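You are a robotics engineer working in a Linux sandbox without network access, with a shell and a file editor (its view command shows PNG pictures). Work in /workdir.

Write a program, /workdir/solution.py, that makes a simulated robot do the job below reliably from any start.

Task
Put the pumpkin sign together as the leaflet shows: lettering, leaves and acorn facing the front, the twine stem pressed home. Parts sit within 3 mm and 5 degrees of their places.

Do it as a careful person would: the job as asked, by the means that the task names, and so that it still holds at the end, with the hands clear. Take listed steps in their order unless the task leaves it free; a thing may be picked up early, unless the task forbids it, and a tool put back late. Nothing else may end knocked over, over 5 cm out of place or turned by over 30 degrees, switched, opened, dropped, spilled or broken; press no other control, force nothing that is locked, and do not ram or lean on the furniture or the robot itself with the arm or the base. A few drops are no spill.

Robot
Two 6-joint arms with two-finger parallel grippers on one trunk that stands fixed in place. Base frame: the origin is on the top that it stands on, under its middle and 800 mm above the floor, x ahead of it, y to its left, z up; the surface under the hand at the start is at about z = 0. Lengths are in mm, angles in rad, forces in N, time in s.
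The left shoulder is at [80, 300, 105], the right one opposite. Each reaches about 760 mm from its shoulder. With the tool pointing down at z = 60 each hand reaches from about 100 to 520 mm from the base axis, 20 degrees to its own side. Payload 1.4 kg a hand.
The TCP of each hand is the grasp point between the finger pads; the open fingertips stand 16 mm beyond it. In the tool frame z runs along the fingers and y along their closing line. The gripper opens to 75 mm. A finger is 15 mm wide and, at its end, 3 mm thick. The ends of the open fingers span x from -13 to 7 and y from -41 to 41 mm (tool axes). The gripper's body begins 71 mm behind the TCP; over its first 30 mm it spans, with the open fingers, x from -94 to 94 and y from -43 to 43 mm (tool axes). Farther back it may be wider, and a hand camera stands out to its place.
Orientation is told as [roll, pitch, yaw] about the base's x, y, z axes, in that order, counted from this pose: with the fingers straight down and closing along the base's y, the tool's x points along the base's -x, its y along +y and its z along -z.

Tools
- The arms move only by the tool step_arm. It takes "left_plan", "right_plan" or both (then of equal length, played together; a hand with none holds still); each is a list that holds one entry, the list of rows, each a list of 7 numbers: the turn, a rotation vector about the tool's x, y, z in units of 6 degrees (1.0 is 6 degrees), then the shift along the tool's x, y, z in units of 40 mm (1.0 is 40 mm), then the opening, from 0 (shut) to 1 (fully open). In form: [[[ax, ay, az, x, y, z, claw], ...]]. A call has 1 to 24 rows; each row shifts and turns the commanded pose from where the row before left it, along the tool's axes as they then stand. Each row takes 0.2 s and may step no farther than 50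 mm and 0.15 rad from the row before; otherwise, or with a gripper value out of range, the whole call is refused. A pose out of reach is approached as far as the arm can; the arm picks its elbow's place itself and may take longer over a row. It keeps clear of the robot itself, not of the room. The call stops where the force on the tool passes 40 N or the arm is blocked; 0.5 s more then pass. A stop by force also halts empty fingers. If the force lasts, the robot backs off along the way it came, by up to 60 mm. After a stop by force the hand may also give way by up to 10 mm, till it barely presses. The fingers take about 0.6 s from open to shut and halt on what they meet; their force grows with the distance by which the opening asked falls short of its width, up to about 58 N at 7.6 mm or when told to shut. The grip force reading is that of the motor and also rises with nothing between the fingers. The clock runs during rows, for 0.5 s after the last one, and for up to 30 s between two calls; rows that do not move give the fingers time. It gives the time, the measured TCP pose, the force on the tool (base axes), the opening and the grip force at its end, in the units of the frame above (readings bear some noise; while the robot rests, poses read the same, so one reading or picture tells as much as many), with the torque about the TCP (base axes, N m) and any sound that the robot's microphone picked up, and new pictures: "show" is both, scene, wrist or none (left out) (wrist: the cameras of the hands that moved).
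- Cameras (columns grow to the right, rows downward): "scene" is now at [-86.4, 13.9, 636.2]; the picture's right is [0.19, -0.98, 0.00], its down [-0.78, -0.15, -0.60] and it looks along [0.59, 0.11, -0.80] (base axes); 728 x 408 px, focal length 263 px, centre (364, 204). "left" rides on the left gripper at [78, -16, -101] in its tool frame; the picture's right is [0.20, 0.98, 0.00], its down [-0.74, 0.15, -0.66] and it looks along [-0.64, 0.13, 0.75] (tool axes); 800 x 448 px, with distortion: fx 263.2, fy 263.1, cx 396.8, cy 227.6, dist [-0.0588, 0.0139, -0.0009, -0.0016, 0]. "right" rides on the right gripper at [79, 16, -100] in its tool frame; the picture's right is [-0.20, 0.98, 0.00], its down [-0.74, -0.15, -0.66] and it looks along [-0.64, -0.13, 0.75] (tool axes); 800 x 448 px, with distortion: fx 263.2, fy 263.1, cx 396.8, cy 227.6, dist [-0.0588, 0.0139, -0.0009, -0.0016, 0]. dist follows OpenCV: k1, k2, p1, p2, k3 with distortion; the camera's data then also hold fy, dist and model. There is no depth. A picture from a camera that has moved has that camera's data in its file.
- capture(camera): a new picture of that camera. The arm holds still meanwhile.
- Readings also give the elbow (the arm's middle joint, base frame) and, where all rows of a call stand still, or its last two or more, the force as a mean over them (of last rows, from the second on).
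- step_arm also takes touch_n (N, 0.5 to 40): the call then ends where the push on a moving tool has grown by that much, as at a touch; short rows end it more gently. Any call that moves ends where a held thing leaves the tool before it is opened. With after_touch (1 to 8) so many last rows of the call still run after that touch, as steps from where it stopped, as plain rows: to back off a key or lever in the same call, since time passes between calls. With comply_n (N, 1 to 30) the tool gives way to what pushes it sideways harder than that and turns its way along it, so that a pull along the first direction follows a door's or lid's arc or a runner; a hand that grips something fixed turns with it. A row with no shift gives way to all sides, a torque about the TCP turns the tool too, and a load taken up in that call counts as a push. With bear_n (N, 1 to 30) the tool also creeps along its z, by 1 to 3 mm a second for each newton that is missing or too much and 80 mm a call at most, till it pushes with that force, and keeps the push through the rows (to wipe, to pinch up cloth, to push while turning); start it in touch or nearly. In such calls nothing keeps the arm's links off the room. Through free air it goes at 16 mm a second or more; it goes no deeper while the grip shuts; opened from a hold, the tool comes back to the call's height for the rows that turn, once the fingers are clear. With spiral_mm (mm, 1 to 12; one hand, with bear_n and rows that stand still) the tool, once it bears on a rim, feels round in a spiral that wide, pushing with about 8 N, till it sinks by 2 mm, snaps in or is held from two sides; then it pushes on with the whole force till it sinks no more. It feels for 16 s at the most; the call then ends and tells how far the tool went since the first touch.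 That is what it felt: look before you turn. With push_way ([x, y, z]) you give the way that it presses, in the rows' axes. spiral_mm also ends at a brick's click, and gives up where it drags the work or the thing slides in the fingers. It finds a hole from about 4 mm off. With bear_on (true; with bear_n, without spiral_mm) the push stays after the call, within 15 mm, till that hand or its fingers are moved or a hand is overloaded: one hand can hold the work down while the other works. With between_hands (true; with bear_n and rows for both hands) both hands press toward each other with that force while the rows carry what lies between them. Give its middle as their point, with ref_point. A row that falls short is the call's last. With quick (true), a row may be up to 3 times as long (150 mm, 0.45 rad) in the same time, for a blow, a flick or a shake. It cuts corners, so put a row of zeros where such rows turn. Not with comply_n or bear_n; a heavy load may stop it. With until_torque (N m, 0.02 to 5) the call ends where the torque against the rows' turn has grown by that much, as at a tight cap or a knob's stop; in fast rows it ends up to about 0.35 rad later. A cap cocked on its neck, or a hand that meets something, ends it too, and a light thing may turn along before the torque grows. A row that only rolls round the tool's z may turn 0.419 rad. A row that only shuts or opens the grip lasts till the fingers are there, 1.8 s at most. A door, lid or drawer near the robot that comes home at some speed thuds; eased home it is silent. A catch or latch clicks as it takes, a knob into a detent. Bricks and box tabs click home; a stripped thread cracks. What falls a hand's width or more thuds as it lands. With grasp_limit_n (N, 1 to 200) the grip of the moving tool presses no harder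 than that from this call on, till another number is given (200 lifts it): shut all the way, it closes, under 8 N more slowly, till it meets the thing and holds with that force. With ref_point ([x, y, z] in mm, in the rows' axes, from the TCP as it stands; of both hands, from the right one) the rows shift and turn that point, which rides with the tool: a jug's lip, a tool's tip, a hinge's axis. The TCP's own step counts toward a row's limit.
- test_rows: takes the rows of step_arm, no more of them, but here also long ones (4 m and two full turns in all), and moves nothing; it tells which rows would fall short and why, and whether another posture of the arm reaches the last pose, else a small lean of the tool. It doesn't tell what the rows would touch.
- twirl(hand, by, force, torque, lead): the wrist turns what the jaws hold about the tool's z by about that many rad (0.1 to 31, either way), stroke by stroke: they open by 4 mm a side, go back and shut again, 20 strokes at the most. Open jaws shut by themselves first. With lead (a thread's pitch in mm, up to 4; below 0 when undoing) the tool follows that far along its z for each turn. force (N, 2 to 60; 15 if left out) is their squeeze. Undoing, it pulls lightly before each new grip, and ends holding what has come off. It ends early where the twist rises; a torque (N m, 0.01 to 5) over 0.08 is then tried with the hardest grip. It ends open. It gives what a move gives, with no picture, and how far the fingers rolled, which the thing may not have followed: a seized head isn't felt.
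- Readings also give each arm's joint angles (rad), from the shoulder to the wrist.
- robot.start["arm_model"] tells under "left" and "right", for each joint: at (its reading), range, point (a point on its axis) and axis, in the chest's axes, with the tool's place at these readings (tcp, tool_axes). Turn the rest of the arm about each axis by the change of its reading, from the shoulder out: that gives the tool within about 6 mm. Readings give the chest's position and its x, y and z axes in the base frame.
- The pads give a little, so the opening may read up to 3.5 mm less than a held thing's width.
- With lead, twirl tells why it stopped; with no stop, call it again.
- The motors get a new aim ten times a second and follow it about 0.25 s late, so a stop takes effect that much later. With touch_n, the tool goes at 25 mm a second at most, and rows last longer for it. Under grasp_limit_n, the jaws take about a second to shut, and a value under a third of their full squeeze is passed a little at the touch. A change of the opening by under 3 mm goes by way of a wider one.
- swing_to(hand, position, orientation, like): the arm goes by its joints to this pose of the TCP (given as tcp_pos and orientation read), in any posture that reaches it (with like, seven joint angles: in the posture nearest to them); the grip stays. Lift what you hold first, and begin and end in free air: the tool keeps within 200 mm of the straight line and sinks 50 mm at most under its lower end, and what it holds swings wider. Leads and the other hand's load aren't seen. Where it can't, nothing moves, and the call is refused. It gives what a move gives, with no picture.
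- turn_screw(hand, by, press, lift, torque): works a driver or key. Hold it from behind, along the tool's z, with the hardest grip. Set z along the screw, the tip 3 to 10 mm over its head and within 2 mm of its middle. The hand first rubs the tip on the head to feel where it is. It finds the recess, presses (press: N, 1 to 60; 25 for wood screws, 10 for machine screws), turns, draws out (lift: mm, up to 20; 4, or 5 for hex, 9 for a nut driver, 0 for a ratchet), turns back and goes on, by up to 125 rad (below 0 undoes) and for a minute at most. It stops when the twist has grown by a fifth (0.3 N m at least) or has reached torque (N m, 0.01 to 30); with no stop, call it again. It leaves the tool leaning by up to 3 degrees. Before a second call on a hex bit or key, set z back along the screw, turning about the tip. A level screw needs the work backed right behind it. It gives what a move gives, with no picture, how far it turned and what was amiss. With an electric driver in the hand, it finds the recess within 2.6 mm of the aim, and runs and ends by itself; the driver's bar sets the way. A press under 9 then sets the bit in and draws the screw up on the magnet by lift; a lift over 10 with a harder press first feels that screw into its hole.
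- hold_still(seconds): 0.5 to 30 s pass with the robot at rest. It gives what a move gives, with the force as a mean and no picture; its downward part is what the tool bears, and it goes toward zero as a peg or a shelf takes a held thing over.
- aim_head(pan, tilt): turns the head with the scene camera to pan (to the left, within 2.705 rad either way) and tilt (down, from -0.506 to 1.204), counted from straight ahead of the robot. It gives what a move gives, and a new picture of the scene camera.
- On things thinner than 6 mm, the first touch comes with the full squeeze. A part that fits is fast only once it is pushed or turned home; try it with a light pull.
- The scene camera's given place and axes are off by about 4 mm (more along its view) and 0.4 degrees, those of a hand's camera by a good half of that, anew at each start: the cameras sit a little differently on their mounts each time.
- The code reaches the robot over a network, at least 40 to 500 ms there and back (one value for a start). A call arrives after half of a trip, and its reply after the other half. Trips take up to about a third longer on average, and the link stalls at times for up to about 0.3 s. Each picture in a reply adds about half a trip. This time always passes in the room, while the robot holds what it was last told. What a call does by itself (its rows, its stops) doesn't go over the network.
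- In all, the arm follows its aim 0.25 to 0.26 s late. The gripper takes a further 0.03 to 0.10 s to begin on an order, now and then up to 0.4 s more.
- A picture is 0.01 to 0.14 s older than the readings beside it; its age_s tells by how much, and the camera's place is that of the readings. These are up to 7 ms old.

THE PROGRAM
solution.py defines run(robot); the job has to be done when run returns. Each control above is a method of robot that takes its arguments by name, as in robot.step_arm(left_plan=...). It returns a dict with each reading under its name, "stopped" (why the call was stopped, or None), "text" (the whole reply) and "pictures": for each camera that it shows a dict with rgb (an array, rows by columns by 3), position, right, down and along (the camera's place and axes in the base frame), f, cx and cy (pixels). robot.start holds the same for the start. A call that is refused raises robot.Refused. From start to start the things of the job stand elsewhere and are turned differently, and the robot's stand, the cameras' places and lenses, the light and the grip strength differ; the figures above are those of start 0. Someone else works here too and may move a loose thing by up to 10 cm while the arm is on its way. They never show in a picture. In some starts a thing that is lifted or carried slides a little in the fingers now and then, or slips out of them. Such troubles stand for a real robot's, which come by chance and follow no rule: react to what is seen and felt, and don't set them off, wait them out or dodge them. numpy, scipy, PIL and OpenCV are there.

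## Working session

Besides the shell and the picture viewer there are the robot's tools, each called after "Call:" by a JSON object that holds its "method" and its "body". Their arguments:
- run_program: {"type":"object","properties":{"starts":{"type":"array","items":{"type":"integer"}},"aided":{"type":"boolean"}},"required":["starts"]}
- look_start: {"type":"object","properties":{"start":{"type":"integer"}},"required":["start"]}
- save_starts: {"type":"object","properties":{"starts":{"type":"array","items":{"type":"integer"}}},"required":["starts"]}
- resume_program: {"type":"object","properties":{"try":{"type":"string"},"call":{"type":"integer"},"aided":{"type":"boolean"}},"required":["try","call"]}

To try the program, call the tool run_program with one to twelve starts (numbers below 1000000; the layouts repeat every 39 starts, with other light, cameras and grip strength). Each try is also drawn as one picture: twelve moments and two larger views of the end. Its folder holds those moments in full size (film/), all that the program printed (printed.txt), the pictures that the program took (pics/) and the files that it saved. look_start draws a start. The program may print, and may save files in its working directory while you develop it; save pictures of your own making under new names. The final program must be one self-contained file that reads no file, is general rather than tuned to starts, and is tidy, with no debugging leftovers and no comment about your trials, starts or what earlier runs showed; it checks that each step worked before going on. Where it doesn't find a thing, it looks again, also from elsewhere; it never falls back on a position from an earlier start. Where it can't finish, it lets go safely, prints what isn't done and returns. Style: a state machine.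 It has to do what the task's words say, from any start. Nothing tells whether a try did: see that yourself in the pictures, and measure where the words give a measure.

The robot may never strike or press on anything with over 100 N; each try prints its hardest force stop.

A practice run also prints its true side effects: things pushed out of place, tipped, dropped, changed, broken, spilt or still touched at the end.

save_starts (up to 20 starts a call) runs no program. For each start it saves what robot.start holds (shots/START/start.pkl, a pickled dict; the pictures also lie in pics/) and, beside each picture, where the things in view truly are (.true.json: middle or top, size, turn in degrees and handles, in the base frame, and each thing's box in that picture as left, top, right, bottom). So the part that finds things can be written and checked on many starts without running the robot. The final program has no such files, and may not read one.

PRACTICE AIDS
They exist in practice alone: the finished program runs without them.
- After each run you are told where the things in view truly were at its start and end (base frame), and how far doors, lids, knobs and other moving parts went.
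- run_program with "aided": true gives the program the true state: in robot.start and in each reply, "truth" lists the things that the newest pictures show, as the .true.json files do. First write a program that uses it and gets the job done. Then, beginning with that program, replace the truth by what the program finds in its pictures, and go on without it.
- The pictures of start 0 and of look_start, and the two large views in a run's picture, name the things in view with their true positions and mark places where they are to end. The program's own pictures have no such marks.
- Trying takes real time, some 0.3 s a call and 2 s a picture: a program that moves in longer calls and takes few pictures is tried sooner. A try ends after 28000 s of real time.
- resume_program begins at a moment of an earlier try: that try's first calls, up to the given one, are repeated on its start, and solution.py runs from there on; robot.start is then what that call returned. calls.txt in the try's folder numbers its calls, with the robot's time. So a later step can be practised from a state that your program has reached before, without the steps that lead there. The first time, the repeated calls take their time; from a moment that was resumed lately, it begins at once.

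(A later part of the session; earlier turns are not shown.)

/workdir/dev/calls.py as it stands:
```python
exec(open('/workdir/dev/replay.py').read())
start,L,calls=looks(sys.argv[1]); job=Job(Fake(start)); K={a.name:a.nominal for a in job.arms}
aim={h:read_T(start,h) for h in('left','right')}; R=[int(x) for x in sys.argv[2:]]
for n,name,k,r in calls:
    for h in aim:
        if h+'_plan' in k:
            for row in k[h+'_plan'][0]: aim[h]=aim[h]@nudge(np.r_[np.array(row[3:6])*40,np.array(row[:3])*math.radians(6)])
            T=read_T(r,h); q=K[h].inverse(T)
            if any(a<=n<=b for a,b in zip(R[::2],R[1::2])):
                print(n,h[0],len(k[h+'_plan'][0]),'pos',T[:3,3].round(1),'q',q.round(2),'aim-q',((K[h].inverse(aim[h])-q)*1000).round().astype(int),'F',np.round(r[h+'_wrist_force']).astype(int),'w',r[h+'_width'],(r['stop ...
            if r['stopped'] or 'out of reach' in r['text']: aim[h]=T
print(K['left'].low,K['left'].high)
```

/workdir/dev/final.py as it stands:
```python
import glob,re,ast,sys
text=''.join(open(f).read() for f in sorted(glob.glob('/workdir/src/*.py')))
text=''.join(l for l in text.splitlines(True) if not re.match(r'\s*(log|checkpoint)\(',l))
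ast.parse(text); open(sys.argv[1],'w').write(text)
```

```bash
cd /workdir && sed -n 120,175p runs/028_start214/log.txt | cut -c1-220; echo; python dev/calls.py 028_start214 226 246 | cut -c1-330
```

```text
 197 343       settle 6 0.6 [-0.23  0.54  1.12]
 199 344    look 46 left foot:0.85/0.07/0.5 board:0.90/0.32/0.7 MISSED acorn spray
 200 344    look 47 right board:0.83/0.18/0.1 leafl:0.98/0.56/0.4 rest:0.84/-0.01/0.5 
 200 344    at [-0.69 -0.82 24.34] [-0.06  0.28  0.29] [-1.4 -0.9  0.5]
 206 350       settle 6 0.6 [-0.46  0.76  1.59]
 208 351    look 48 left foot:0.86/0.08/0.2 board:0.89/0.32/0.3 acorn:0.60/0.15/0.4 
 209 351    look 49 right board:0.84/0.19/0.0 leafl:0.99/0.60/0.2 rest:0.83/0.10/0.1 
 209 351    at [-0.81 -0.74 24.34] [-0.04  0.29  0.22] [-1.8 -1.6 -0.9]
 215 358       settle 6 0.6 [0.66 1.24 1.4 ]
 217 359    look 50 left foot:0.85/0.06/0.3 board:0.92/0.31/0.4 acorn:0.68/0.13/0.4 
 218 359    look 51 right board:0.86/0.19/0.0 leafl:0.99/0.59/0.2 rest:0.85/0.02/0.3 
 218 359    at [-1.09  0.53 24.3 ] [ 0.    0.28 -0.06] [-0.1  1.   0.5]
 219 361   down -0.5 [-0.18  0.96 21.29] [0. 0.] [-2.7 -1.6  0.2]
 220 362   down 2 [ 0.51 -1.07 18.36] [ 0.07 -0.38] [-0.1 -1.   1.1]
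 221 363   down 4.5 [ 0.9   0.32 14.13] [-0.13  0.04] [-0.9  0.  -0.1]
 223 364    look 52 left foot:0.84/0.04/0.4 board:0.97/0.32/0.8 MISSED acorn spray
 224 364    look 53 right board:0.84/0.18/0.1 leafl:0.97/0.62/0.7 rest:0.90/0.08/0.7 
 224 364    at [ 1.04  0.57 14.1 ] [-0.03  0.05 -0.  ] [-1.4 -0.5 -0.4]
 225 366   in 11.1 [ 0.65 -0.06  9.57] [ 0.3 -0.9  1.7]
 226 367   in 8.1 [0.48 0.15 8.75] [ 0.9 -0.3  2.2]
 227 368   in 5.1 [0.69 0.4  3.97] [0.  2.4 0.8]
 228 369   in 2.1 [ 0.45 -0.73  1.81] [ 0.2 -2.   1.2]
 228 369 STATE press board
 230 370    look 54 left foot:0.76/-0.01/0.2 board:0.83/0.24/1.6 acorn:0.67/0.11/0.2 
 231 370    look 55 right board:0.87/0.19/0.5 leafl:1.00/0.64/0.6 rest:0.89/0.11/0.8 
 231 370    at [0.55 0.72 2.27] [-0.02 -0.14 -0.13] [-0.2 -1.1  1.4]
 233 374   push 3 [-1.2   0.65  1.8 ] [ 1.1 -1.5  8.4]
 235 375    look 56 left foot:0.79/0.01/0.2 board:0.85/0.26/1.4 acorn:0.67/0.17/0.2 
 236 375    look 57 right board:0.86/0.19/0.4 leafl:0.99/0.65/1.3 rest:0.96/0.13/1.5 
 236 375    at [0.33 1.11 2.02] [ 0.18 -0.26  0.04] [ 0.6 -1.   7.8]
 237 378   push 6 [0.77 2.48 0.67] [-0.9 -0.8 11. ]
 239 379    look 58 left board:0.84/0.25/1.2 foot:0.63/-0.11/0.0 acorn:0.64/0.15/0.1 
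 240 379    look 59 right board:0.87/0.19/0.7 leafl:0.98/0.65/2.1 rest:0.95/0.12/2.8 
 240 379    at [0.44 1.57 1.86] [ 0.29 -0.38  0.12] [ 0.3 -0.6 10.7]
 241 382 !! stopped in row 3 (right hand): the arm was blocked; the commanded pose is now the measured one None False
 241 382 TROUBLE the right arm was stopped: stopped in row 3 (right hand): the arm was blocked; the commanded pose is now the measured one
 241 382 STATE recover board
 248 389    look 60 left foot:0.70/-0.02/0.1 board:0.85/0.25/1.9 acorn:0.67/0.13/0.2 
 249 389    look 61 right board:0.84/0.23/1.5 leafl:0.95/0.63/1.7 rest:0.84/0.14/2.2 
 249 389    at [0.27 0.5  1.88] [-0.09 -0.54  0.09] [1.  2.5 0.7]
 260 413    look 62 left board:0.74/0.16/1.2 foot:0.99/0.53/0.9 tray:0.89/0.52/1.6 leafl:1.00/0.93/1.6 rest:0.89/0.18/0.7 
 260 413 STATE choose board
 260 413    misfit board [0.23 0.38 1.69] 0.46
 260 413 STATE fetch stem
 266 428    look 63 right tray:1.00/0.85/1.0 stem:0.88/0.48/1.1 leaf:0.71/-0.00/1.0 
 266 428 pick (np.float64(2.88), 'right', 20)
 271 439    look 64 right leaf:0.73/0.21/1.0 tray:1.00/0.84/1.2 leafl:0.89/0.53/2.5 board:0.76/0.24/1.3 stem:0.90/0.20/1.4 rest:0.95/0.42/3.0 
 273 441       settle 2 1.5 [ 0.7  -0.    0.05]
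 275 442    look 65 right tray:0.98/0.78/0.5 leafl:0.94/0.61/0.4 leaf:0.74/0.24/0.4 stem:0.89/0.01/0.4 rest:0.95/0.40/0.4 board:0.94/0.29/0.4 
 278 446       settle 3 1.5 [ 1.59  0.3  -1.28]
 281 449       settle 3 1.2 [-0.17  0.19 -1.04]
 282 450 take right stem width 18.6 20 miss [ 0.64  0.2   0.83 -0.    0.    0.  ]
 286 454       settle 1 2.5 [-0.23  1.06 -0.42]
 286 454 lifted [-0.23  1.06 28.58] [-3.9 -3.3 -3.8] 18.6
 288 455    look 66 right tray:0.94/0.79/0.4 leafl:0.96/0.53/0.9 stem:0.87/0.06/1.8 rest:0.96/0.41/1.6 board:0.92/0.26/0.7 leaf:0.78/0.32/0.3 
 288 455 STATE deliver stem

226 r 1 pos [133.4  49.2 141.2] q [ 1.2  -0.43  2.68 -0.45 -0.35 -0.01] aim-q [  2  -3  -5 -74  -1  -1] F [1 0 2] w 17.7 
227 r 1 pos [133.8  49.3 136.6] q [ 1.2  -0.41  2.69 -0.47 -0.35 -0.01] aim-q [  4  -8  -4 -69   3   0] F [0 2 1] w 17.7 
228 r 1 pos [132.6  49.4 134.4] q [ 1.21 -0.41  2.7  -0.49 -0.35 -0.01] aim-q [  0  -5  -5 -70  -1   0] F [ 0 -2  1] w 17.7 
232 r 1 pos [133.1  49.6 134.4] q [ 1.21 -0.41  2.7  -0.49 -0.35 -0.01] aim-q [ -1  -5   0 -78  -8   1] F [ 0 -1  1] w 17.7 
233 r 6 pos [132.4  49.6 131.4] q [ 1.21 -0.4   2.71 -0.51 -0.35 -0.02] aim-q [-2 22 30 87  4  3] F [ 1 -2  8] w 17.7 
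237 r 3 pos [133.4  49.  130. ] q [ 1.21 -0.4   2.72 -0.53 -0.35 -0.02] aim-q [  3  39  55 150   9  11] F [-1 -1 11] w 17.7 
241 r 3 pos [132.6  50.3 132.9] q [ 1.21 -0.4   2.73 -0.56 -0.35 -0.01] aim-q [  1  54  74 252  18   7] F [ 0 -2  1] w 17.7 stopped in row 3 (right hand): the arm was blocked; the comm
243 r 1 pos [133.5  50.3 133.1] q [ 1.2  -0.39  2.73 -0.56 -0.35 -0.01] aim-q [ 4 -1  1  1  3 -2] F [0 0 0] w 17.7 
244 r 2 pos [133.2  50.4 133.1] q [ 1.21 -0.4   2.73 -0.56 -0.35 -0.01] aim-q [ 2 -1  1  1  2 -2] F [ 0 -1  0] w 53.8 
245 r 2 pos [134.   38.5 134.9] q [ 1.18 -0.46  2.76 -0.52 -0.37 -0.01] aim-q [ 0 -9 10 10 -3 -8] F [1 4 1] w 53.8 
246 r 3 pos [132.6   5.6 141.6] q [ 1.12 -0.67  2.81 -0.36 -0.44 -0.03] aim-q [ -8   0  11   0 -11  -8] F [0 3 0] w 53.8 
[-2.4   -1.536  0.34  -1.536 -1.536 -2.059] [2.4   2.059 3.054 1.536 1.536 2.059]
```

```bash
cd /workdir && sed -n 84,125p runs/028_start232/log.txt | cut -c1-220; echo; python dev/calls.py 028_start232 146 160 | cut -c1-330
```

```text
 126 286 STATE choose foot
 126 286 STATE fetch board
 130 296    look 26 left board:0.80/0.15/2.1 rest:0.90/0.39/1.8 leafl:1.00/0.97/3.1 
 130 296 pick (np.float64(1.1982448688550296), 'right', 18)
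 136 314    look 27 right board:0.80/0.15/4.0 rest:0.92/0.47/4.1 
 140 323    look 28 right board:0.94/0.23/3.0 leafl:1.00/0.72/2.6 
 142 327       settle 2 1.5 [ 0.97 -0.32 -0.02]
 144 328    look 29 right board:0.91/0.24/1.7 leafl:1.00/0.74/1.6 
 145 330       settle 1 1.5 [-0.92 -0.66  0.13]
 149 334       settle 4 1.2 [-0.61  0.17  0.44]
 150 336 take right board width 17.8 18 miss [-0.44  0.63 -0.05  0.   -0.   -0.  ]
 152 340 !! stopped in row 1 (right hand): the arm was blocked; the commanded pose is now the measured one None False
 152 340 TROUBLE the right arm was stopped: stopped in row 1 (right hand): the arm was blocked; the commanded pose is now the measured one
 152 340 STATE recover board
 155 343 STATE choose board
 155 343 STATE deliver board
 155 343 deliver 2.91
 155 343 STATE insert board
 157 345    look 30 scene foot:0.93/0.42/0.2 leafl:1.00/0.70/0.2 rest:0.96/0.51/4.7 board:0.83/0.15/2.0 tray:0.97/0.50/0.1 
 161 354    look 31 right board:0.85/0.21/1.3 leafl:0.99/0.66/1.6 
 162 354    look 32 scene leafl:1.00/0.81/0.2 board:0.95/0.24/1.1 foot:0.99/0.51/0.2 rest:0.99/0.59/0.4 tray:1.00/0.55/0.1 
 164 359       settle 1 3 [ 0.91  0.67 -0.61]
 166 365 watcher [ 95.24  48.13 146.23]
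 168 367    look 33 left foot:0.86/0.10/1.6 leaf:0.80/0.17/1.5 tray:1.00/0.64/1.7 board:0.92/0.32/5.1 stem:0.85/0.29/1.4 
 169 367    look 34 scene board:0.94/0.21/0.7 leafl:1.00/0.74/0.2 foot:0.94/0.45/0.1 rest:0.85/0.20/0.0 tray:0.98/0.56/0.0 
 170 367    look 35 left foot:0.86/0.10/0.1 leaf:0.81/0.21/0.1 tray:1.00/0.64/0.1 board:0.93/0.32/0.1 stem:0.84/0.24/0.1 
 171 367    look 36 right board:0.86/0.21/1.0 leafl:0.99/0.50/1.7 leaf:0.81/0.35/1.4 
 171 367    at [ 7.13 -1.38 39.18] [-0.36 -3.48 -0.13] [-1.2  0.5 -0.7]
 173 374       settle 2 1.5 [-0.58  0.88  0.23]
 175 375    look 37 left foot:0.92/0.12/0.6 leaf:0.81/0.17/0.6 tray:1.00/0.57/0.7 board:0.91/0.33/0.5 stem:0.83/0.31/0.6 
 176 375    look 38 right board:0.84/0.18/0.1 leafl:1.00/0.55/2.2 leaf:0.79/0.36/1.3 
 176 375    at [-1.01 -0.56 32.06] [0.28 0.28 0.27] [-0.9  0.2 -0.3]
 182 384       settle 6 0.6 [1.66 0.79 0.86]
 184 386    look 39 left foot:0.75/0.03/0.7 leaf:0.77/0.20/0.9 tray:1.00/0.57/1.0 board:0.93/0.33/0.8 stem:0.77/0.32/1.0 
 185 386    look 40 right board:0.83/0.18/0.1 leaf:0.86/0.32/1.1 leafl:1.00/0.57/2.1 
 185 386    at [-1.19  1.57 24.05] [0.45 0.33 0.02] [-1.7  0.5 -2. ]
 188 391       settle 3 0.6 [0.09 0.41 0.63]
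 190 393    look 41 left foot:0.80/0.01/0.3 leaf:0.78/0.19/0.3 tray:1.00/0.58/0.3 stem:0.82/0.31/0.4 
 191 393    look 42 right board:0.66/0.15/0.1 leaf:0.86/0.33/0.3 leafl:1.00/0.57/0.4 
 191 393    at [-0.5   0.14 23.37] [0.11 0.26 0.02] [-1.4  1.5 -2.9]
 192 396   down -0.5 [-1.7  -1.51 23.43] [0. 0.] [ 0.9 -1.1  2.6]
 193 397   down 2 [-1.7  -0.32 23.45] [0.68 0.6 ] [-2.2 -0.4  2.8]

146 r 1 pos [284.3 391.6 158.7] q [ 1.22  1.02  0.82 -0.12 -0.15 -0.01] aim-q [13  8 15 -5 15  4] F [ -3 -10   0] w 54.4 
147 r 1 pos [284.1 390.6 156.1] q [ 1.23  1.02  0.82 -0.11 -0.14 -0.01] aim-q [ 11   6  21 -13   6   3] F [ -2 -10  -1] w 54.4 
148 r 1 pos [285.5 390.9 156.2] q [ 1.22  1.02  0.82 -0.11 -0.14 -0.01] aim-q [  9   9  20 -28  -3   3] F [-1  1  0] w 54.4 
149 r 1 pos [283.  391.8 157.1] q [ 1.23  1.02  0.82 -0.12 -0.14 -0.02] aim-q [ 10  -5  30 -25  -1   4] F [3 5 1] w 54.4 
150 r 4 pos [282.8 391.8 156.8] q [ 1.23  1.02  0.82 -0.12 -0.14 -0.02] aim-q [ 10  -5  32 -28   0   4] F [1 0 0] w 17.8 
151 r 5 pos [284.6 392.1 162.8] q [ 1.23  1.02  0.8  -0.11 -0.14 -0.02] aim-q [  8 -43   3 -82  -3   9] F [ -4 -10  -4] w 17.8 
152 r 1 pos [283.9 388.9 160.8] q [ 1.23  1.02  0.78 -0.05 -0.14 -0.02] aim-q [  10  -44   -3 -111   -5   11] F [0 0 0] w 17.8 stopped in row 1 (right hand): the arm was blocked; the comm
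154 r 1 pos [284.3 389.3 176.6] q [ 1.23  1.02  0.72 -0.   -0.14 -0.02] aim-q [ 0  4  6  0 -2  0] F [ -4 -10  -5] w 17.8 
155 r 2 pos [285.4 388.  200.2] q [ 1.22  1.03  0.63  0.08 -0.14 -0.02] aim-q [  0  29 -20  21  -3   0] F [ 0 -2 -2] w 17.8 
158 r 24 pos [238.8 -23.6 269.9] q [ 0.63 -0.52  2.19  0.22 -0.87 -0.3 ] aim-q [  37   62 -161  176   39  -74] F [2 3 2] w 17.8 
159 r 3 pos [208.2 -59.5 240.4] q [ 0.55 -0.72  2.39  0.24 -0.97 -0.33] aim-q [  44   66 -167  199   44  -84] F [1 3 1] w 17.8 
[-2.4   -1.536  0.34  -1.536 -1.536 -2.059] [2.4   2.059 3.054 1.536 1.536 2.059]
```

```bash
cd /workdir && cat src/60_arm.py src/85_hands.py
```

```text
# ---------------------------------------------------------------- the arms

FULL_OPENING = 75.0


class Trouble(Exception):
    """A step did not work; the state machine takes stock and tries again."""


class Arm(Body):
    """One arm. Poses and joint angles are true ones, except the readings and the aim."""

    # How far the joints may be from their readings (rad): for good, and changing with the posture.
    OFFSETS, STANCE = np.array([0.005, 0.007, 0.007, 0.045, 0.03, 0.045]), 0.002
    # How far the motors give way under a torque, and how far the joints do unknown to the motors (rad per N mm).
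    GIVE, FLEX = 1e-3 / np.array([80, 80, 80, 10, 10, 10]), 1e-6 * np.array([0, 1, 1, 8, 13, 0])

    def __init__(self, robot, belief, name):
        start = robot.start
        self.robot, self.name, self.side = robot, name, 1 if name == "left" else -1
        model = start["arm_model"][name], start["chest position"]
        self.nominal, self.kinematics = Kinematics(*model), Kinematics(*model)
        self.offsets, self.stance, self.lead, self.droop = np.zeros((4, 6))
        self.friction = np.array([5, 8, 9, 7, 8, 6]) / 1000
        super().__init__(belief, None, None, np.diag(self.OFFSETS ** 2))
        self.stance_slot = belief.reserve(np.eye(6) * self.STANCE ** 2, self.correct_stance)
        self.mount_slot = belief.reserve(sigmas(15, 0.005), self.correct_mount)
        self.correct_mount(np.array([0, 0, 0, 0, -0.012, 0]))
        self.angles, self.load, self.grasp, self.bound_for = None, None, None, ()
        self.effort, self.heard, self.stirred, self.adrift = (np.zeros(3), 0.0), "", True, False
        self.read(start)
        self.aim, self.opening = self.reading, min(self.width, FULL_OPENING)
        self.assume(self.reading, sigmas(4, 1))

    def correct(self, step):
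        self.offsets = self.offsets + step
        self.kinematics.low = self.nominal.low + np.maximum(self.offsets, 0)
        self.kinematics.high = self.nominal.high + np.minimum(self.offsets, 0)

    def correct_stance(self, step):
        self.stance = self.stance + step

    def correct_mount(self, step):
        self.kinematics.base = self.kinematics.base + step[:3]
        self.kinematics.tilt = rot(step[3:]) @ self.kinematics.tilt

    def errors(self, q):
        """How far the joints are from their readings in posture(s) q."""
        torques = self.nominal.torques(q, HAND_MIDDLE, HAND_WEIGHT)
        if self.load:
            torques += self.nominal.torques(q, self.effort[0], max(self.effort[1], 0))
        return self.offsets + self.stance - self.FLEX * torques

    def joints(self):
        return self.angles + self.errors(self.angles)

    def pose(self):
        return self.kinematics.forward(self.joints())

    def sway(self):
        rows, q = self.belief.rows, self.joints()
        mount = adjoint(inv(self.kinematics.forward(q)) @ frame(p=self.kinematics.base)) @ rows(self.mount_slot)
        return mount + self.kinematics.jacobian(q) @ (rows(self.slot) + rows(self.stance_slot))

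    def read(self, reply):
        """Takes in a reply; the part of the joints' errors that depends on the posture fades."""
        R = Rotation.from_euler("xyz", reply[self.name + "_orientation"]).as_matrix()
        self.reading = frame(R @ FINGERS_DOWN, reply[self.name + "_tcp_pos"])
        self.width, self.posture = reply[self.name + "_width"], reply[self.name + "_joint angles"]
        self.heard += str(reply.get("heard") or "")
        angles = self.nominal.inverse(self.reading)
        if self.angles is not None:
            kept = math.exp(-np.abs(angles - self.angles).max() / 0.3)
            self.shake(kept, self.STANCE * math.sqrt(1 - kept ** 2))
        self.angles = angles

    def shake(self, kept, sigma):
        self.stance = self.stance * kept
        self.belief.redefine(self.stance_slot, kept * self.belief.rows(self.stance_slot), np.eye(6) * sigma ** 2)

    def aim_for(self, q):
        """The command for posture(s) q; the soft joints are led so as to exert the effort."""
        q = q - self.errors(q) + self.lead + self.GIVE * self.nominal.torques(q, *self.effort)
        return self.nominal.forward(self.nominal.within_range(q))

    def exert(self, point, lift):
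        """From now on a point of the tool pulls upwards with that force, or pushes if it is negative."""
        self.shake(1, 0.0004 * abs(lift - self.effort[1]))
        self.effort = point, lift

    def bear(self):
        """From now on it exerts no more and no less than the weight of what it holds."""
        part = self.load
        self.exert(*((carry(part.local, part.shape.middle), WEIGHTS[part.name]) if part else (np.zeros(3), 0.0)))

    def anchor(self):
        """Names the commanded pose outright, since a stop leaves it unknown."""
        aim = self.aim_for(self.joints())
        orientation = Rotation.from_matrix(aim[:3, :3] @ FINGERS_DOWN).as_euler("xyz")
        with contextlib.suppress(self.robot.Refused):
            self.read(self.robot.swing_to(hand=self.name, position=aim[:3, 3].tolist(),
                                          orientation=orientation.tolist(), like=list(self.posture)))
            self.aim, self.adrift = aim, False

    def drive(self, aims, pace=1.0):
        """Takes the commanded pose through the aims. Raises Trouble unless the calls run to their end."""
        if self.adrift:
            self.anchor()
        rows, self.stirred = [], True
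        for aim in aims:
            step = step_between(self.aim, aim)
            count = int(max(np.linalg.norm(step[:3]) / 45, np.linalg.norm(step[3:]) / 0.14) / pace) + 1
            for pose in blend(self.aim, aim, count):
                step = step_between(self.aim, pose)
                rows.append(np.r_[step[3:] / math.radians(6), step[:3] / 40, self.opening / FULL_OPENING].tolist())
                self.aim = pose
        for first in range(0, len(rows), 24):
            try:
                reply = self.robot.step_arm(**{self.name + "_plan": [rows[first:first + 24]]})
                stop = reply["stopped"] or ("out of reach" if "out of reach" in reply["text"] else None)
            except self.robot.Refused as refusal:
                reply, stop = self.robot.hold_still(seconds=0.5), refusal
            self.read(reply)
            if stop:
                self.aim = self.reading
                raise Trouble(f"the {self.name} arm was stopped: {stop}")
            self.check_load()

    def holds(self, grasp):
        return max(grasp.width - 6, 0.8) < self.width < grasp.width + 6

    def check_load(self):
        if self.load and not self.holds(self.grasp):
            raise Trouble(f"the {self.load.name} has slipped from the {self.name} hand")

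    def follow(self, path):
        """Goes through free air along a row of postures."""
        aims = []
        for a, b in zip(path, path[1:]):
            self.lead = self.droop + self.friction * np.clip((b - a) / 0.05, -0.7, 0.7)
            aims += list(self.aim_for(np.linspace(a, b, int(np.abs(b - a).max() / 0.07) + 2)[1:]))
        self.drive(aims, 0.7 if self.load else 1.0)

    def slide(self, T, urge=0.0, pace=0.3):
        """Goes straight to the pose T, each joint led by as much as its friction holds it back."""
        goal = self.kinematics.inverse(T)
        self.lead = self.droop + self.friction * np.clip((goal - self.joints()) / 0.003, -1, 1) + urge
        self.drive([self.aim_for(goal)], pace)

    def settle(self, T, point=(0, 0, 0), within=1.0, slack=0.0, tries=6):
        """Repeats a slide through free air until a point of the tool is where T has it.

        It may end too high by slack. The slides tell how far each joint droops and sticks.
        """
        goal, urge = self.kinematics.inverse(T), np.zeros(6)
        for attempt in range(tries):
            before = self.joints()
            self.slide(T, urge)
            error, moved = goal - self.joints(), self.joints() - before
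            way = np.sign(moved) * (np.abs(moved) > 0.004) * (moved * (goal - before) > 0)
            news = np.clip(self.lead + error - self.droop - way * self.friction, -0.01, 0.01) * np.abs(way)
            self.droop = self.droop + 0.25 * news
            self.friction = np.clip(self.friction + 0.15 * way * news, 0.002, 0.02)
            urge = np.where(error * (goal - before) > 0, np.clip(urge + 0.6 * error, -0.03, 0.03), 0)
            miss = carry(self.pose(), point) - carry(T, point)
            if attempt and np.linalg.norm(miss) > 10:
                raise Trouble(f"something is in the way of the {self.name} hand")
            miss[2] -= np.clip(miss[2], 0, slack)
            askew = np.linalg.norm(step_between(self.pose(), T)[3:])
            if np.linalg.norm(miss) < within and askew < 0.015 * within + 0.008:
                break
        log("      settle", attempt + 1, within, carry(self.pose(), point) - carry(T, point))

    def way_up(self):
        """Postures that lift the hand straight out of whatever is around it."""
        T, path = self.pose(), [self.joints()]
        out = unit((T[:3, 3] - self.kinematics.base) * (1, 1, 0))
        leans = rot(np.outer(np.arange(0, 1.2, 0.05), np.cross(out, Z)))
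        for share in np.linspace(0.2, 1, 5):
            q = self.kinematics.inverse(frame(leans @ T[:3, :3], T[:3, 3] + 190 * share * Z - 30 * share ** 2 * out))
            path += list(q[self.kinematics.slack(q) > 0.1][:1])
        return path

    def grip(self, opening):
        """Opens or shuts the fingers and waits for them."""
        if opening != self.opening:
            self.opening = opening
            self.drive([self.aim] * (2 if opening else 4))

    def balls(self, q, opening):
        """The centres and radii of balls that cover the arm in posture(s) q, from the base to the fingers."""
        T, places, axes = self.kinematics.chain(q)
        base, shoulder, elbow, wrist, knuckle = (places[..., k, :] for k in range(5))
        crook = elbow + 55 * unit(np.cross(wrist - elbow, axes[..., 2, :]))
        links = [(base - 60 * Z, 52), (shoulder, 56)]
        links += [(shoulder + (elbow - shoulder) * share, 44) for share in (0.25, 0.5, 0.75)]
        links += [(elbow, 58)] + [(crook + (wrist - crook) * share, 42) for share in (0.05, 0.3, 0.55, 0.8, 1)]
        links += [((wrist + knuckle) / 2, 42), (knuckle, 44), (knuckle - 60 * axes[..., 4, :], 50)]
        hand = self.hand_balls(opening)
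        centres = np.concatenate([np.stack([place for place, _ in links], -2), carry(T, hand[:, :3])], -2)
        return centres, np.r_[[radius for _, radius in links], hand[:, 3]]

    def hand_balls(self, opening, with_wrist=False):
        finger = FINGER_BALLS + (0, opening / 2, 0, 0)
        wrist = np.r_[-self.kinematics.hand, 50].reshape(1, 4)[:with_wrist]
        return np.r_[wrist, [(87, -18 * self.side, -108, 24)], HAND_BALLS, finger, finger * (1, -1, 1, 1)]


# ---------------------------------------------------------------- handling

class Hands:
    """Picks parts up, passes them over and sets them down."""

    def __init__(self, room, eyes):
        self.room, self.eyes = room, eyes

    def reach(self, arm, T):
        self.room.travel(arm, arm.kinematics.inverse(T))

    def take(self, arm, part, grasp):
        """Closes in on the part, correcting by sight, and shuts the fingers on it.

        Seen edge-on a part may not show; that ends the first try only, and it is then looked at afresh.
        """
        planned, offered = part.pose(), isinstance(part.parent, Arm)
        wary = not offered and len(part.flops) < 2
        arm.grip(grasp.opening)
        self.reach(arm, planned @ grasp.pose @ shift(z=-APPROACH))
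        for back in (APPROACH - 5, 22, 8)[not offered:]:
            if part in self.eyes.look(arm).missed and wary and part in self.eyes.look(arm).missed:
                raise Trouble(f"the {part.name} is not where it was")
            if np.linalg.norm(carry(planned, part.shape.middle) - part.middle()) > (40 if offered else 15):
                raise Trouble(f"the {part.name} has moved")
            arm.settle(part.pose() @ grasp.pose @ shift(z=-back), within=1.5, slack=2, tries=3)
        arm.settle(part.pose() @ grasp.pose, within=1.2, tries=4)
        miss = step_between(part.pose() @ grasp.pose, arm.pose())
        if np.linalg.norm(miss[:3]) > 6:
            raise Trouble(f"the {arm.name} hand does not get to the {part.name}")
        arm.grip(0)
        log("take", arm.name, part.name, "width", arm.width, grasp.width, "miss", miss)
        if not arm.holds(grasp):
            arm.grip(grasp.opening)
            raise Trouble(f"the {arm.name} hand has not caught the {part.name}")

    @staticmethod
    def hold(arm, part, grasp):
        """Notes that the part now rides in this hand."""
        part.restart(inv(grasp.pose), sigmas_about(grasp.pose, (1.5, 1, 1.5), 0.05), arm)
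        part.play = sigmas_about(grasp.pose, (2.5, 1, 2.5), (0.08, 0.15, 0.08))
        arm.load, arm.grasp = part, grasp

    @staticmethod
    def let_go(arm):
        """Takes the strain out of the arm and opens the fingers."""
        arm.exert(arm.effort[0], 0)
        arm.slide(arm.pose())
        arm.load = None
        arm.grip(arm.grasp.opening)

    @staticmethod
    def back_off(arm):
        start = arm.pose()
        for back in 12, APPROACH:
            arm.slide(start @ shift(z=-back))

    def look_at_load(self, arm):
        """Sees how a part sits in the fingers, and tells whether it could. The head sees the board's face best."""
        views = [self.eyes.look(arm)]
        if arm.load.name == "board":
            views.append(self.eyes.look())
        return any(arm.load in view.seen for view in views)

    def lift(self, arm):
        """Raises what the hand holds straight up, and on by as much as that has slid down in the fingers."""
        part = arm.load
        goal = part.bottom() + RISE[part.name]
        for _ in range(3):
            start, rise = arm.pose(), goal - part.bottom()
            if rise < 4:
                break
            arm.bear()
            for height in np.arange(4, rise, 8):
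                arm.slide(shift(z=height) @ start)
            arm.settle(shift(z=rise + 2) @ start, within=2.5, slack=9, tries=3)
            log("lifted", (arm.pose() - start)[:3, 3], arm.force, arm.width)
            self.look_at_load(arm)

    def grab(self, arm, part, grasp):
        part.flops.append((arm, part.pose() @ grasp.pose))
        self.eyes.stow(self.room.other(arm))
        self.take(arm, part, grasp)
        self.hold(arm, part, grasp)
        part.flops.pop()
        part.graze = 0.0

    def hand_over(self, giver, grasp, T):
        part, taker = giver.load, self.room.other(giver)
        self.eyes.stow(taker)
        self.reach(giver, T @ inv(part.local))
        giver.settle(T @ inv(part.local), within=3, tries=2)
        self.look_at_load(giver)
        faces = [unit(way * T[:3, 1] + 0.5 * Z - 0.3 * (T @ grasp.pose)[:3, 2]) for way in (1, -1)]
        for sides in sorted(faces, key=lambda face: -face[2]), [-(T @ grasp.pose)[:3, 2]], [Z]:
            distance = 260 if part.name == "board" else 150
            if self.eyes.station(taker, part.middle(), distance, sides, (part,)) and part in self.eyes.look(taker).seen:
                break
        self.take(taker, part, grasp)
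        self.let_go(giver)
        self.hold(taker, part, grasp)
        taker.bear()
        self.back_off(giver)
        self.eyes.look(giver)
        self.eyes.look(taker)

    def set_down(self, arm, T):
        """Puts what the hand holds on the table, at T."""
        part, habit = arm.load, HABITS[arm.load.name]
        self.reach(arm, shift(z=RISE[part.name]) @ T @ inv(part.local))
        self.eyes.look(arm)
        arm.settle(shift(z=7) @ T @ inv(part.local), part.local[:3, 3], 2, tries=3)
        arm.slide(shift(z=-1) @ T @ inv(part.local), pace=0.1)
        arm.exert(arm.effort[0], -0.5)
        arm.slide(shift(z=-3) @ T @ inv(part.local), pace=0.1)
        log("set down", step_between(T, part.pose()), arm.force)
        self.let_go(arm)
        T = nearest_stance(T, part.pose(), habit.anchor)
        part.restart(T, habit.looseness(T, 4, 0.06))
        part.play = habit.looseness(T, 6, 0.12)
        self.back_off(arm)
        self.eyes.look(arm)

    def twist(self, arm, T):
        """Turns a held trimming in the hole that it stands in, until it stands as T does."""
        part, start = arm.load, arm.load.pose()
        turn = wrap(yaw_of(T) - yaw_of(start))
        for angle in np.linspace(0, turn, int(abs(turn) / 0.2) + 2)[1:]:
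            arm.slide(shift(z=1) @ start @ turned(2, angle) @ inv(part.local))
        self.let_go(arm)
        habit = HABITS[part.name]
        T = nearest_stance(T, part.pose(), (0, 0, 0))
        part.restart(T, habit.looseness(T, 2, 0.1))
        part.play = habit.looseness(T, 6, 0.12)
        self.back_off(arm)
        self.eyes.look(arm)

    def disengage(self, arm):
        """Brings a hand clear of what it was at, and lets go of the idea of a load that has slipped out."""
        part, arm.bound_for = arm.load, ()
        if part and not arm.holds(arm.grasp):
            part.fix_to(None, part.play)
            part.known, part.dropped_at, arm.load = False, part.middle(), None
        arm.bear()
        if not arm.load and arm.width > arm.opening + 1.5:
            arm.grip(min(arm.width + 16, FULL_OPENING))
        here, gap = arm.pose(), self.room.gap(arm, arm.joints())
        ways = [here @ shift(z=-APPROACH), shift(z=30) @ here, shift(z=15) @ here]
        for T in ways[bool(arm.load):] if gap < ROOMY or part else ():
            q = arm.kinematics.inverse(T)
            if arm.kinematics.slack(q) > 0.02 and self.room.gap(arm, q) > min(gap - 2, ROOMY):
                arm.slide(blend(here, T, 3)[0])
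                arm.slide(T)
                break


class Fitting:
    """Puts a held part's peg or tab into its host, where it rests at seat. The other hand watches."""

    def __init__(self, hands, arm, host, seat):
        self.hands, self.eyes, self.arm, self.host, self.seat = hands, hands.eyes, arm, host, seat
        self.part, self.watcher = arm.load, hands.room.other(arm)
        self.is_board = self.part.name == "board"
        self.depth, self.tip = (TAB, np.zeros(3)) if self.is_board else (PEG, -PEG * Z)
        self.drift, arm.heard = np.zeros(2), ""

    def tool(self, height, aside=(0, 0)):
        """The tool's pose that has the part so high above its seat."""
        return self.host.pose() @ shift(*aside, height) @ self.seat @ inv(self.part.local)

    def offset(self):
        """Where the tip is, counted from where it is to end."""
        return carry(self.part.seen_from(self.host)[0], self.tip) - carry(self.seat, self.tip)

    def watch(self):
        """Looks through both hands' cameras. Gives the things that either has seen."""
        seen = {*self.eyes.look(self.watcher).seen, *self.eyes.look(self.arm).seen}
        log("   at", self.offset(), np.degrees(step_between(self.seat, self.part.seen_from(self.host)[0])[3:]), self.arm.force)
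        return seen

    def post_watcher(self):
        """Finds the watcher a place from which it sees both the part and the host. Gives the things seen."""
        arm, side, seen = self.arm, self.watcher.side, set()
        arm.bound_for = arm.kinematics.inverse(np.array([self.tool(0), self.tool(0) @ shift(z=-APPROACH)]))
        mouth = carry(self.host.pose() @ self.seat, self.tip + (self.depth + 12) * Z)
        sides = [(1, 0, 0.7), (1, 0.7 * side, 0.8), (-1, 0, 0.5), (-0.6, side, 0.7)]
        distance = 200 if self.is_board else 135
        for first in range(len(sides)):
            if not self.eyes.station(self.watcher, mouth, distance, sides[first:], (self.host, self.part)):
                break
            log("watcher", self.eyes.hands[self.watcher].pose()[:3, 3] - mouth)
            view = self.eyes.look(self.watcher)
            seen.update(view.seen)
            if self.part in view.seen and self.host in view.seen:
                break
        arm.bound_for = ()
        return seen

    def hover(self):
        """Brings the part over its hole. A board that isn't seen may have slid down, and stays higher up."""
        path = self.hands.room.route(self.arm, self.arm.kinematics.inverse(self.tool(self.depth + 70)), [ROOMY])
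        if path:
            self.arm.follow(path)
            if not self.hands.look_at_load(self.arm) and self.is_board:
                return
        above = self.tool(self.depth + 22)
        self.hands.reach(self.arm, above)
        self.arm.settle(above, within=3, slack=5, tries=2)

    def approach(self):
        self.eyes.stow(self.watcher)
        self.eyes.look()
        self.hover()
        self.part.loosen(self.part.play / 4)
        seen = self.post_watcher()
        if self.is_board:
            seen.update(self.eyes.look().seen)
        if not {self.part, self.host} <= seen | self.watch():
            raise Trouble(f"the {self.part.name} or the {self.host.name} is not where it should be")
        if np.linalg.norm(self.offset()[:2]) > 25:
            raise Trouble(f"the {self.host.name} has moved")
        self.arm.settle(self.tool(self.depth + 11), carry(self.part.local, self.tip), 1.5, 3, 3)
        self.watch()

    def enter(self, aside):
        """Lines up just over the mouth and comes down lightly; on the rim it circles. Tells whether it is in."""
        arm = self.arm
        for _ in range(3):
            arm.settle(self.tool(self.depth + 2.5, aside), carry(self.part.local, self.tip), 0.6, 2.5)
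            self.watch()
            if np.linalg.norm(self.offset()[:2] - aside) < 0.8:
                break
        bias = self.drift
        for step, sunk in enumerate([-0.5, 2, 4.5] + [7] * 11):
            circling = max(min(step - 3, 1.5), 0) * np.array([math.cos(2.2 * step), math.sin(2.2 * step)])
            if self.is_board and step == 5:
                arm.exert(carry(self.part.local, self.tip), -1)
            arm.slide(self.tool(self.depth - sunk, aside + bias + circling))
            error = aside - self.offset()[:2]
            log("  down", sunk, self.offset(), bias, arm.force)
            if step == 1:
                self.drift = np.clip(0.5 * self.drift + 0.5 * (bias + error), -2, 2)
            if self.offset()[2] < self.depth - 4.5:
                break
            bias = np.clip(bias + 0.4 * error, -4, 4)
        self.touched()
        if self.is_board:
            arm.bear()
        return self.inside()

    def inside(self):
        return self.offset()[2] < self.depth - 3.5 and np.linalg.norm(self.offset()[:2]) < 5

    def touched(self):
        """Looks afresh, since contact may have shifted the part in the fingers."""
        self.arm.shake(1, 0.002)
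        self.part.loosen(self.part.play / 9)
        self.watch()

    def insert(self):
        self.approach()
        for aside in np.array([(0, 0), (0, 0), (0, 0), (0, 0.8), (0, -0.8), (1, 0), (-1, 0), (0, 1.6), (0, -1.6)]):
            if self.enter(aside):
                break
        else:
            raise Trouble(f"the {self.part.name} does not go in")
        for height in np.arange(min(self.offset()[2], self.depth - 5) - 3, 2, -3):
            self.arm.slide(self.tool(height))
            log("  in", height, self.offset(), self.arm.force)

    def check_inside(self):
        """Makes sure that the part is in its hole; if it seems not to be, looks again from elsewhere."""
        self.touched()
        if not self.inside():
            self.eyes.look()
            self.post_watcher()
            self.watch()
        if not self.inside():
            raise Trouble(f"the {self.part.name} is not in its hole")

    def snapped(self):
        return self.part.name == "stem" and "snap" in self.arm.heard

    def press(self):
        """Squares the part up and pushes it ever harder until it is home; the stem snaps in there."""
        arm, part = self.arm, self.part
        self.check_inside()
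        arm.slide(self.tool(2))
        for force in (3, 6, 10, 15) if part.name == "stem" else (3, 6, 9):
            arm.exert(carry(part.local, self.tip), -force)
            arm.slide(self.tool(0))
            log("  push", force, self.offset(), arm.force)
            self.check_inside()
            if self.offset()[2] < 1 and (part.name != "stem" or (self.snapped() and force > 3)):
                break

    def release(self):
        """Lets go of the part in its hole and looks at how it sits. Gives the things seen."""
        arm, part = self.arm, self.part
        self.hands.let_go(arm)
        pivot = frame(p=self.tip + self.depth / 2 * Z)
        part.play = sigmas_about(pivot, (1, 1, 3), (0.04, 0.04, 0.02 if self.is_board else 0.2))
        part.restart(self.seat, part.play / 4, self.host)
        self.hands.back_off(arm)
        return self.watch()
```

```bash
cd /workdir && cat src/90_job.py
```

```text
# ---------------------------------------------------------------- the job

SHAPES = {"tray": TRAY, "foot": FOOT, "rest": REST, "board": BOARD, "leaf spray": LEAF_SPRAY,
          "acorn spray": ACORN_SPRAY, "stem": STEM, "leaflet": LEAFLET}
ORDER = "foot", "board", "stem", "acorn spray", "leaf spray"
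FACING_FRONT = -math.pi / 2
MOST_TROUBLES = 16


class Job:
    """The state machine. Each state does one step and returns the next state."""

    def __init__(self, robot):
        belief = Belief()
        self.arms = [Arm(robot, belief, name) for name in ("left", "right")]
        self.things = {name: Thing(belief, name, shape) for name, shape in SHAPES.items()}
        self.room = Room(self.arms, self.things, np.random.default_rng(0))
        self.eyes = Eyes(robot, belief, self.room)
        self.hands = Hands(self.room, self.eyes)
        self.parts = [self.things[name] for name in ORDER]
        self.foot, self.board = self.parts[:2]
        self.board.parent = self.things["rest"]
        self.site, self.part, self.stopover, self.fitting, self.reviewed = None, None, None, None, False
        self.detours, self.adjustments = Counter(), Counter()

    def run(self):
        state, troubles = self.wake, 0
        while state:
            checkpoint(self, state)
            try:
                state = state()
            except Trouble as trouble:
                print(trouble)
                log("TROUBLE", trouble)
                troubles += 1
                if troubles > MOST_TROUBLES + 3:
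                    break
                state = self.recover if troubles <= MOST_TROUBLES else self.give_up
        left = [part.name for part in self.parts if not self.in_place(part)]
        print("Not in place: " + ", ".join(left) if left else "The sign is put together.")

    # ------------------------------------------------------------ where the parts belong

    def host(self, part):
        return self.foot if part is self.board else self.board

    def seats(self, part):
        """The part's poses on its host that are right."""
        if part is self.board:
            return [shift(z=FOOT_TOP - TAB)]
        turns = np.arange(12) * math.pi / 6 if part.name == "stem" else [0]
        return [shift(*HOLES[part.name]) @ turned(2, turn) for turn in turns]

    def planner(self, part):
        """Plans for the part's way to the sign, as that stands or is going to stand."""
        if part is self.foot:
            return Planner(self.room, part, [self.site, self.site @ turned(2, math.pi)])
        host, scene = self.host(part), {}
        if not self.in_place(self.foot):
            scene[self.foot] = self.site
        if host is self.board and host.parent is not self.foot:
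            scene[self.board] = self.site @ shift(z=FOOT_TOP - TAB)
        return Planner(self.room, part, [scene.get(host, host.pose()) @ seat for seat in self.seats(part)], scene)

    def ease(self, part):
        """The merit of bringing the part to the site; for a trimming, of its last step alone."""
        planner = self.planner(part)
        if part.name in TRIMMINGS:
            return max(0, *(merits.max() for merits in planner.placeable.values()))
        return (planner.best_pick(part.pose()) or [-1])[0]

    def in_place(self, part):
        if not part.known or isinstance(part.parent, Arm) or self.site is None:
            return False
        if part is self.foot:
            T = inv(self.site) @ part.pose()
            return self.board.parent is part or (np.linalg.norm(T[:2, 3]) < 14 and abs(T[1, 0]) < 0.12)
        if part.parent is not self.host(part):
            return False
        T = inv(self.seats(part)[0]) @ part.local
        turn = angle_between(T[:3, 2], Z) if part.name == "stem" else np.linalg.norm(rotvec(T[:3, :3]))
        log("   misfit", part.name, T[:3, 3], math.degrees(turn))
        return np.linalg.norm(T[:3, 3]) < 2.3 and turn < math.radians(4)

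    def due(self):
        """The first part in the leaflet's order that still needs work, or None."""
        return next((part for part in self.parts if not self.in_place(part) and self.adjustments[part] < 3), None)

    def in_the_way(self, part):
        """Whether a trimming lies on the site, or the sign there would put it out of reach."""
        if part.parent or self.board.parent is self.foot or self.detours[part] >= 3:
            return False
        gap = box_gaps(carry(part.pose(), part.shape.dots), self.site @ FOOT.boxes, FOOT.halves).min()
        return gap < 12 or (gap < 160 and not self.planner(part).best_pick(part.pose(), 1.2 - 0.3 * self.detours[part]))

    def locate(self, part):
        """Makes sure where the part is."""
        if not (part.known and self.eyes.confirm(part)):
            self.search_for(part)
        part.dropped_at = None

    def search_for(self, part):
        """Looks where the part is likeliest, which for the board is in either slot, and then everywhere."""
        hint, part.known = part.middle(), False
        for host in (self.things["rest"], self.foot) if part is self.board else ():
            part.play = sigmas((1, 0.5, 0.5), (0.04, 0.01, 0.01))
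            part.restart(self.seats(part)[0] if host is self.foot else shift(z=REST_TOP - TAB), part.play, host)
            part.known = True
            if self.eyes.confirm(part):
                return
            part.known = False
        if part.name not in TRIMMINGS or not self.eyes.inspect(part, hint * (1, 1, 0) + 20 * Z):
            self.eyes.find([part], [hint])

    # ------------------------------------------------------------ the states

    def wake(self):
        self.eyes.aim_head()
        for arm in self.arms:
            arm.follow(arm.way_up() + [STOWED * (arm.side, 1, 1, 1, 1, 1)])
            self.eyes.look(arm).check_fingers()
            arm.grip(0)
        return self.survey

    def survey(self):
        self.eyes.find([self.things[name] for name in ("foot", "tray", "rest", "leaflet")])
        self.locate(self.board)
        self.eyes.find([self.things[name] for name in TRIMMINGS])
        return self.lay_out

    def lay_out(self):
        """Picks a roomy site between the arms to which they can bring every part."""
        x, y = grid(np.arange(130, 400, 10), np.arange(-50, 151, 10))
        sites = upright(x, y, 0, 0 * x + FACING_FRONT)
        fixed, loose = (self.room.elbow_room(carry(sites, FOOT.dots), ignore) for ignore in (self.parts, [self.foot]))
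        merits = np.minimum(fixed, 25) / 12 + np.clip(loose, 0, 25) / 80 - np.abs(x - 240) / 320 - np.abs(y) / 130
        tried = {}
        for k in best_first(merits):
            if len(tried) > 11 or merits[k] < max(tried.values(), default=NEVER):
                break
            if all(math.hypot(x[k] - x[j], y[k] - y[j]) > 35 for j in tried):
                self.site = sites[k]
                tried[k] = merits[k] - sum(max(2 - self.ease(part), 0) for part in self.parts)
                log("   site", x[k], y[k], merits[k], tried[k])
        self.site = sites[max(tried, key=tried.get)]
        log("site", self.site[:3, 3])
        return self.choose

    def choose(self):
        """Takes the parts in the leaflet's order, once nothing lies in the way."""
        if self.site is None:
            return self.survey if self.eyes.head else self.wake
        held = [part for part in self.parts if isinstance(part.parent, Arm)]
        if held and not (held == [self.board] and self.due() is self.foot and len(self.foot.flops) < 2):
            self.part = held[0]
            return self.deliver
        for part in self.parts:
            if not part.known:
                self.locate(part)
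        if self.foot.pose()[0, 1] < 0 and self.board.parent is not self.foot:
            self.foot.reverse()
        self.part = next((part for part in self.parts[2:] if self.in_the_way(part)), None)
        if self.part:
            return self.move_aside
        self.part = self.due()
        if self.part is None:
            return self.finish if self.reviewed else self.review
        self.reviewed = False
        return self.adjust if self.part is not self.foot and self.part.parent is self.host(self.part) else self.fetch

    def grab(self, arm, grasp):
        if self.eyes.last_hand is not arm:
            self.eyes.visit(self.part.middle(), 220, FROM_ABOVE, (self.part, self.part.parent), [arm])
        self.hands.grab(arm, self.part, grasp)

    def fetch(self):
        part = self.part
        self.locate(part)
        pick = self.planner(part).best_pick(part.pose())
        log("pick", pick and (pick[0], pick[1].name, pick[2].width))
        awkward = pick is None or pick[0] < 1.5 - 0.5 * self.detours[part]
        if awkward and part.name in TRIMMINGS and self.detours[part] < 3:
            return self.move_aside
        if pick is None:
            for arm in self.arms:
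                if arm.load:
                    self.put_away(arm)
            part.graze = min(part.graze + 2, 8)
            raise Trouble(f"there is no way to pick up the {part.name}")
        self.grab(*pick[1:])
        self.hands.lift(pick[1])
        return self.deliver

    def move_aside(self):
        """Turns a trimming in its hole or lays it elsewhere, so that it can be had; or else its neighbour."""
        part = self.part
        self.detours[part] += 1
        self.locate(part)
        T, planner = part.pose(), self.planner(part)
        stands = T[2, 2] > 0.98 and T[2, 3] > PEG
        twists = turned(2, np.outer((0.5, 0.9, 1.2, 1.5), (1, -1)).ravel())
        places = T @ twists if stands else self.room.parkings(part, [T], self.site)
        pick = None if self.in_the_way(part) else planner.best_pick(T)
        detour = planner.detour(places, pick[0] + 0.3 if pick else 0.6)
        log("detour", detour and (detour[0].name, detour[1].width, detour[2][:3, 3]))
        if detour is None:
            near = [other for other in self.parts[2:] if other is not part and other.parent is None
                    and np.linalg.norm(other.middle() - part.middle()) < 110 and self.detours[other] < 3]
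            self.part = near[0] if near else part
            return self.move_aside if near else self.choose
        arm, grasp, place = detour
        self.grab(arm, grasp)
        if stands:
            self.hands.twist(arm, place)
            return self.choose
        self.hands.lift(arm)
        self.stopover = place
        return self.deliver

    def deliver(self):
        """Takes the held part one step on: to its place, to the other hand or to a stopover."""
        part, arm = self.part, self.part.parent
        stopover, self.stopover = self.stopover, None
        if stopover is not None:
            self.hands.set_down(arm, stopover)
            return self.choose
        if part is not self.due():
            self.put_away(arm)
            return self.choose
        planner, held = self.planner(part), arm.grasp._replace(pose=inv(part.local))
        merits = np.maximum(planner.placing(arm, [held]), planner.placing(arm, [arm.grasp]) - 1)[:, 0]
        log("deliver", merits.max())
        meetings = () if part is self.foot else planner.meetings(arm, held, max(0.9, merits.max() + HANDOVER))
        for _, grasp, T in meetings:
            if self.room.route(arm, arm.kinematics.inverse(T @ held.pose)):
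                self.hands.hand_over(arm, grasp, T)
                return self.deliver
        if merits.max() == NEVER:
            self.put_away(arm)
            raise Trouble(f"the {part.name} cannot be put in place as it is held")
        if part is self.foot:
            self.hands.set_down(arm, planner.goals[merits.argmax()])
            return self.choose
        self.fitting = Fitting(self.hands, arm, self.host(part), self.seats(part)[merits.argmax()])
        return self.insert

    def insert(self):
        self.fitting.insert()
        return self.press

    def press(self):
        self.fitting.press()
        return self.release

    def release(self):
        fitting, self.fitting = self.fitting, None
        self.detours.clear()
        seen = fitting.release()
        for thing in fitting.host, fitting.part:
            if thing not in seen:
                self.locate(thing)
        return self.choose

    def put_away(self, arm):
        """Frees the hand: the board goes back to its rest, another part to an open place on the table."""
        part = arm.load
        if part is self.board:
            fitting = Fitting(self.hands, arm, self.things["rest"], shift(z=REST_TOP - TAB))
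            fitting.insert()
            fitting.press()
            fitting.release()
            return
        places = self.room.parkings(part, HABITS[part.name].stances, self.site)
        places = places[arm.kinematics.slack(arm.kinematics.inverse(places @ inv(part.local))) > 0.15][:60]
        merits = Planner(self.room, part, [part.pose()]).merits
        ratings = [merits(arm, T, [arm.grasp])[0] for T in places]
        if max(ratings, default=NEVER) == NEVER:
            raise Trouble(f"there is no place to lay the {part.name}")
        self.hands.set_down(arm, places[np.argmax(ratings)])

    def adjust(self):
        """Takes hold again of a part that is in its hole but does not sit right, and presses it home."""
        part = self.part
        self.locate(part)
        if self.in_place(part) or part.parent is not self.host(part):
            return self.choose
        self.adjustments[part] += 1
        planner = Planner(self.room, part, [part.pose()])
        seat = min(self.seats(part), key=lambda seat: abs(wrap(yaw_of(seat) - yaw_of(part.local))))
        for hand, k in ranked(planner.picking(part.pose())[:, :len(planner.holds)])[:1]:
            self.grab(self.arms[hand], planner.holds[k])
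            self.fitting = Fitting(self.hands, self.arms[hand], self.host(part), seat)
            self.fitting.post_watcher()
            return self.press
        raise Trouble(f"there is no way to take hold of the {part.name} again")

    def review(self):
        """Looks the finished sign over."""
        for part in self.parts[1:]:
            part.loosen(part.play / 4)
            self.locate(part)
        self.reviewed = True
        return self.choose

    def recover(self):
        """Frees the hands, leaving a part that is in its hole there, and looks where its host is."""
        fitting, self.fitting = self.fitting, None
        self.detours.clear()
        for arm in self.arms:
            arm.adrift = True
        if fitting and fitting.arm.holds(fitting.arm.grasp) and (fitting.inside() or fitting.snapped()):
            fitting.release()
        for arm in sorted(self.arms, key=lambda arm: bool(arm.load)):
            self.hands.disengage(arm)
            if not arm.load:
                self.eyes.stow(arm)
        if fitting:
            self.locate(fitting.host)
        return self.choose

    def give_up(self):
        self.recover()
        for arm in self.arms:
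            if arm.load:
                self.put_away(arm)
        return self.finish

    def finish(self):
        for arm in self.arms:
            self.eyes.stow(arm)


def run(robot):
    Job(robot).run()
```

```bash
cd /workdir && python dev/final.py /workdir/solution.py && cp solution.py final_029.py && grep -n "log(\|checkpoint\|open(\|pickle\|truth" solution.py; python -c "import solution; print('ok')"; wc solution.py; awk 'length>120' solution.py | wc -l; sed -n 1,30p solution.py; tail -12 solution.py
```

```text
639:    red, green, blue = np.moveaxis(np.log(rgb + 2), -1, 0)
1370:        cost = angle_between(ways, side) + 1.5 * np.log(spans / distance) + 0.1 * np.abs(q - arm.joints()).sum(1)
ok
  2349  13475 114423 solution.py
0
"""Puts the pumpkin sign together: foot, board, twine stem, acorn spray and leaf spray.

Models of the parts are fitted to the pictures' edges, and one filter learns from the fits where the things,
the cameras and the soft arms truly are. One hand fits a part while the other hand's camera watches.
The state machine is the class Job. Lengths are in mm, angles in rad and forces in N.
"""
import contextlib
import itertools
import math
from collections import Counter
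from typing import NamedTuple

import cv2
import numpy as np
from scipy.linalg import block_diag
from scipy.spatial.transform import Rotation


# ---------------------------------------------------------------- geometry

Y, Z = np.eye(3)[1:]
FINGERS_DOWN = np.diag([-1.0, 1.0, -1.0])


def unit(v):
    v = np.asarray(v, float)
    return v / (np.linalg.norm(v, axis=-1, keepdims=True) + 1e-12)


def rot(vector):
        for arm in self.arms:
            if arm.load:
                self.put_away(arm)
        return self.finish

    def finish(self):
        for arm in self.arms:
            self.eyes.stow(arm)


def run(robot):
    Job(robot).run()
```

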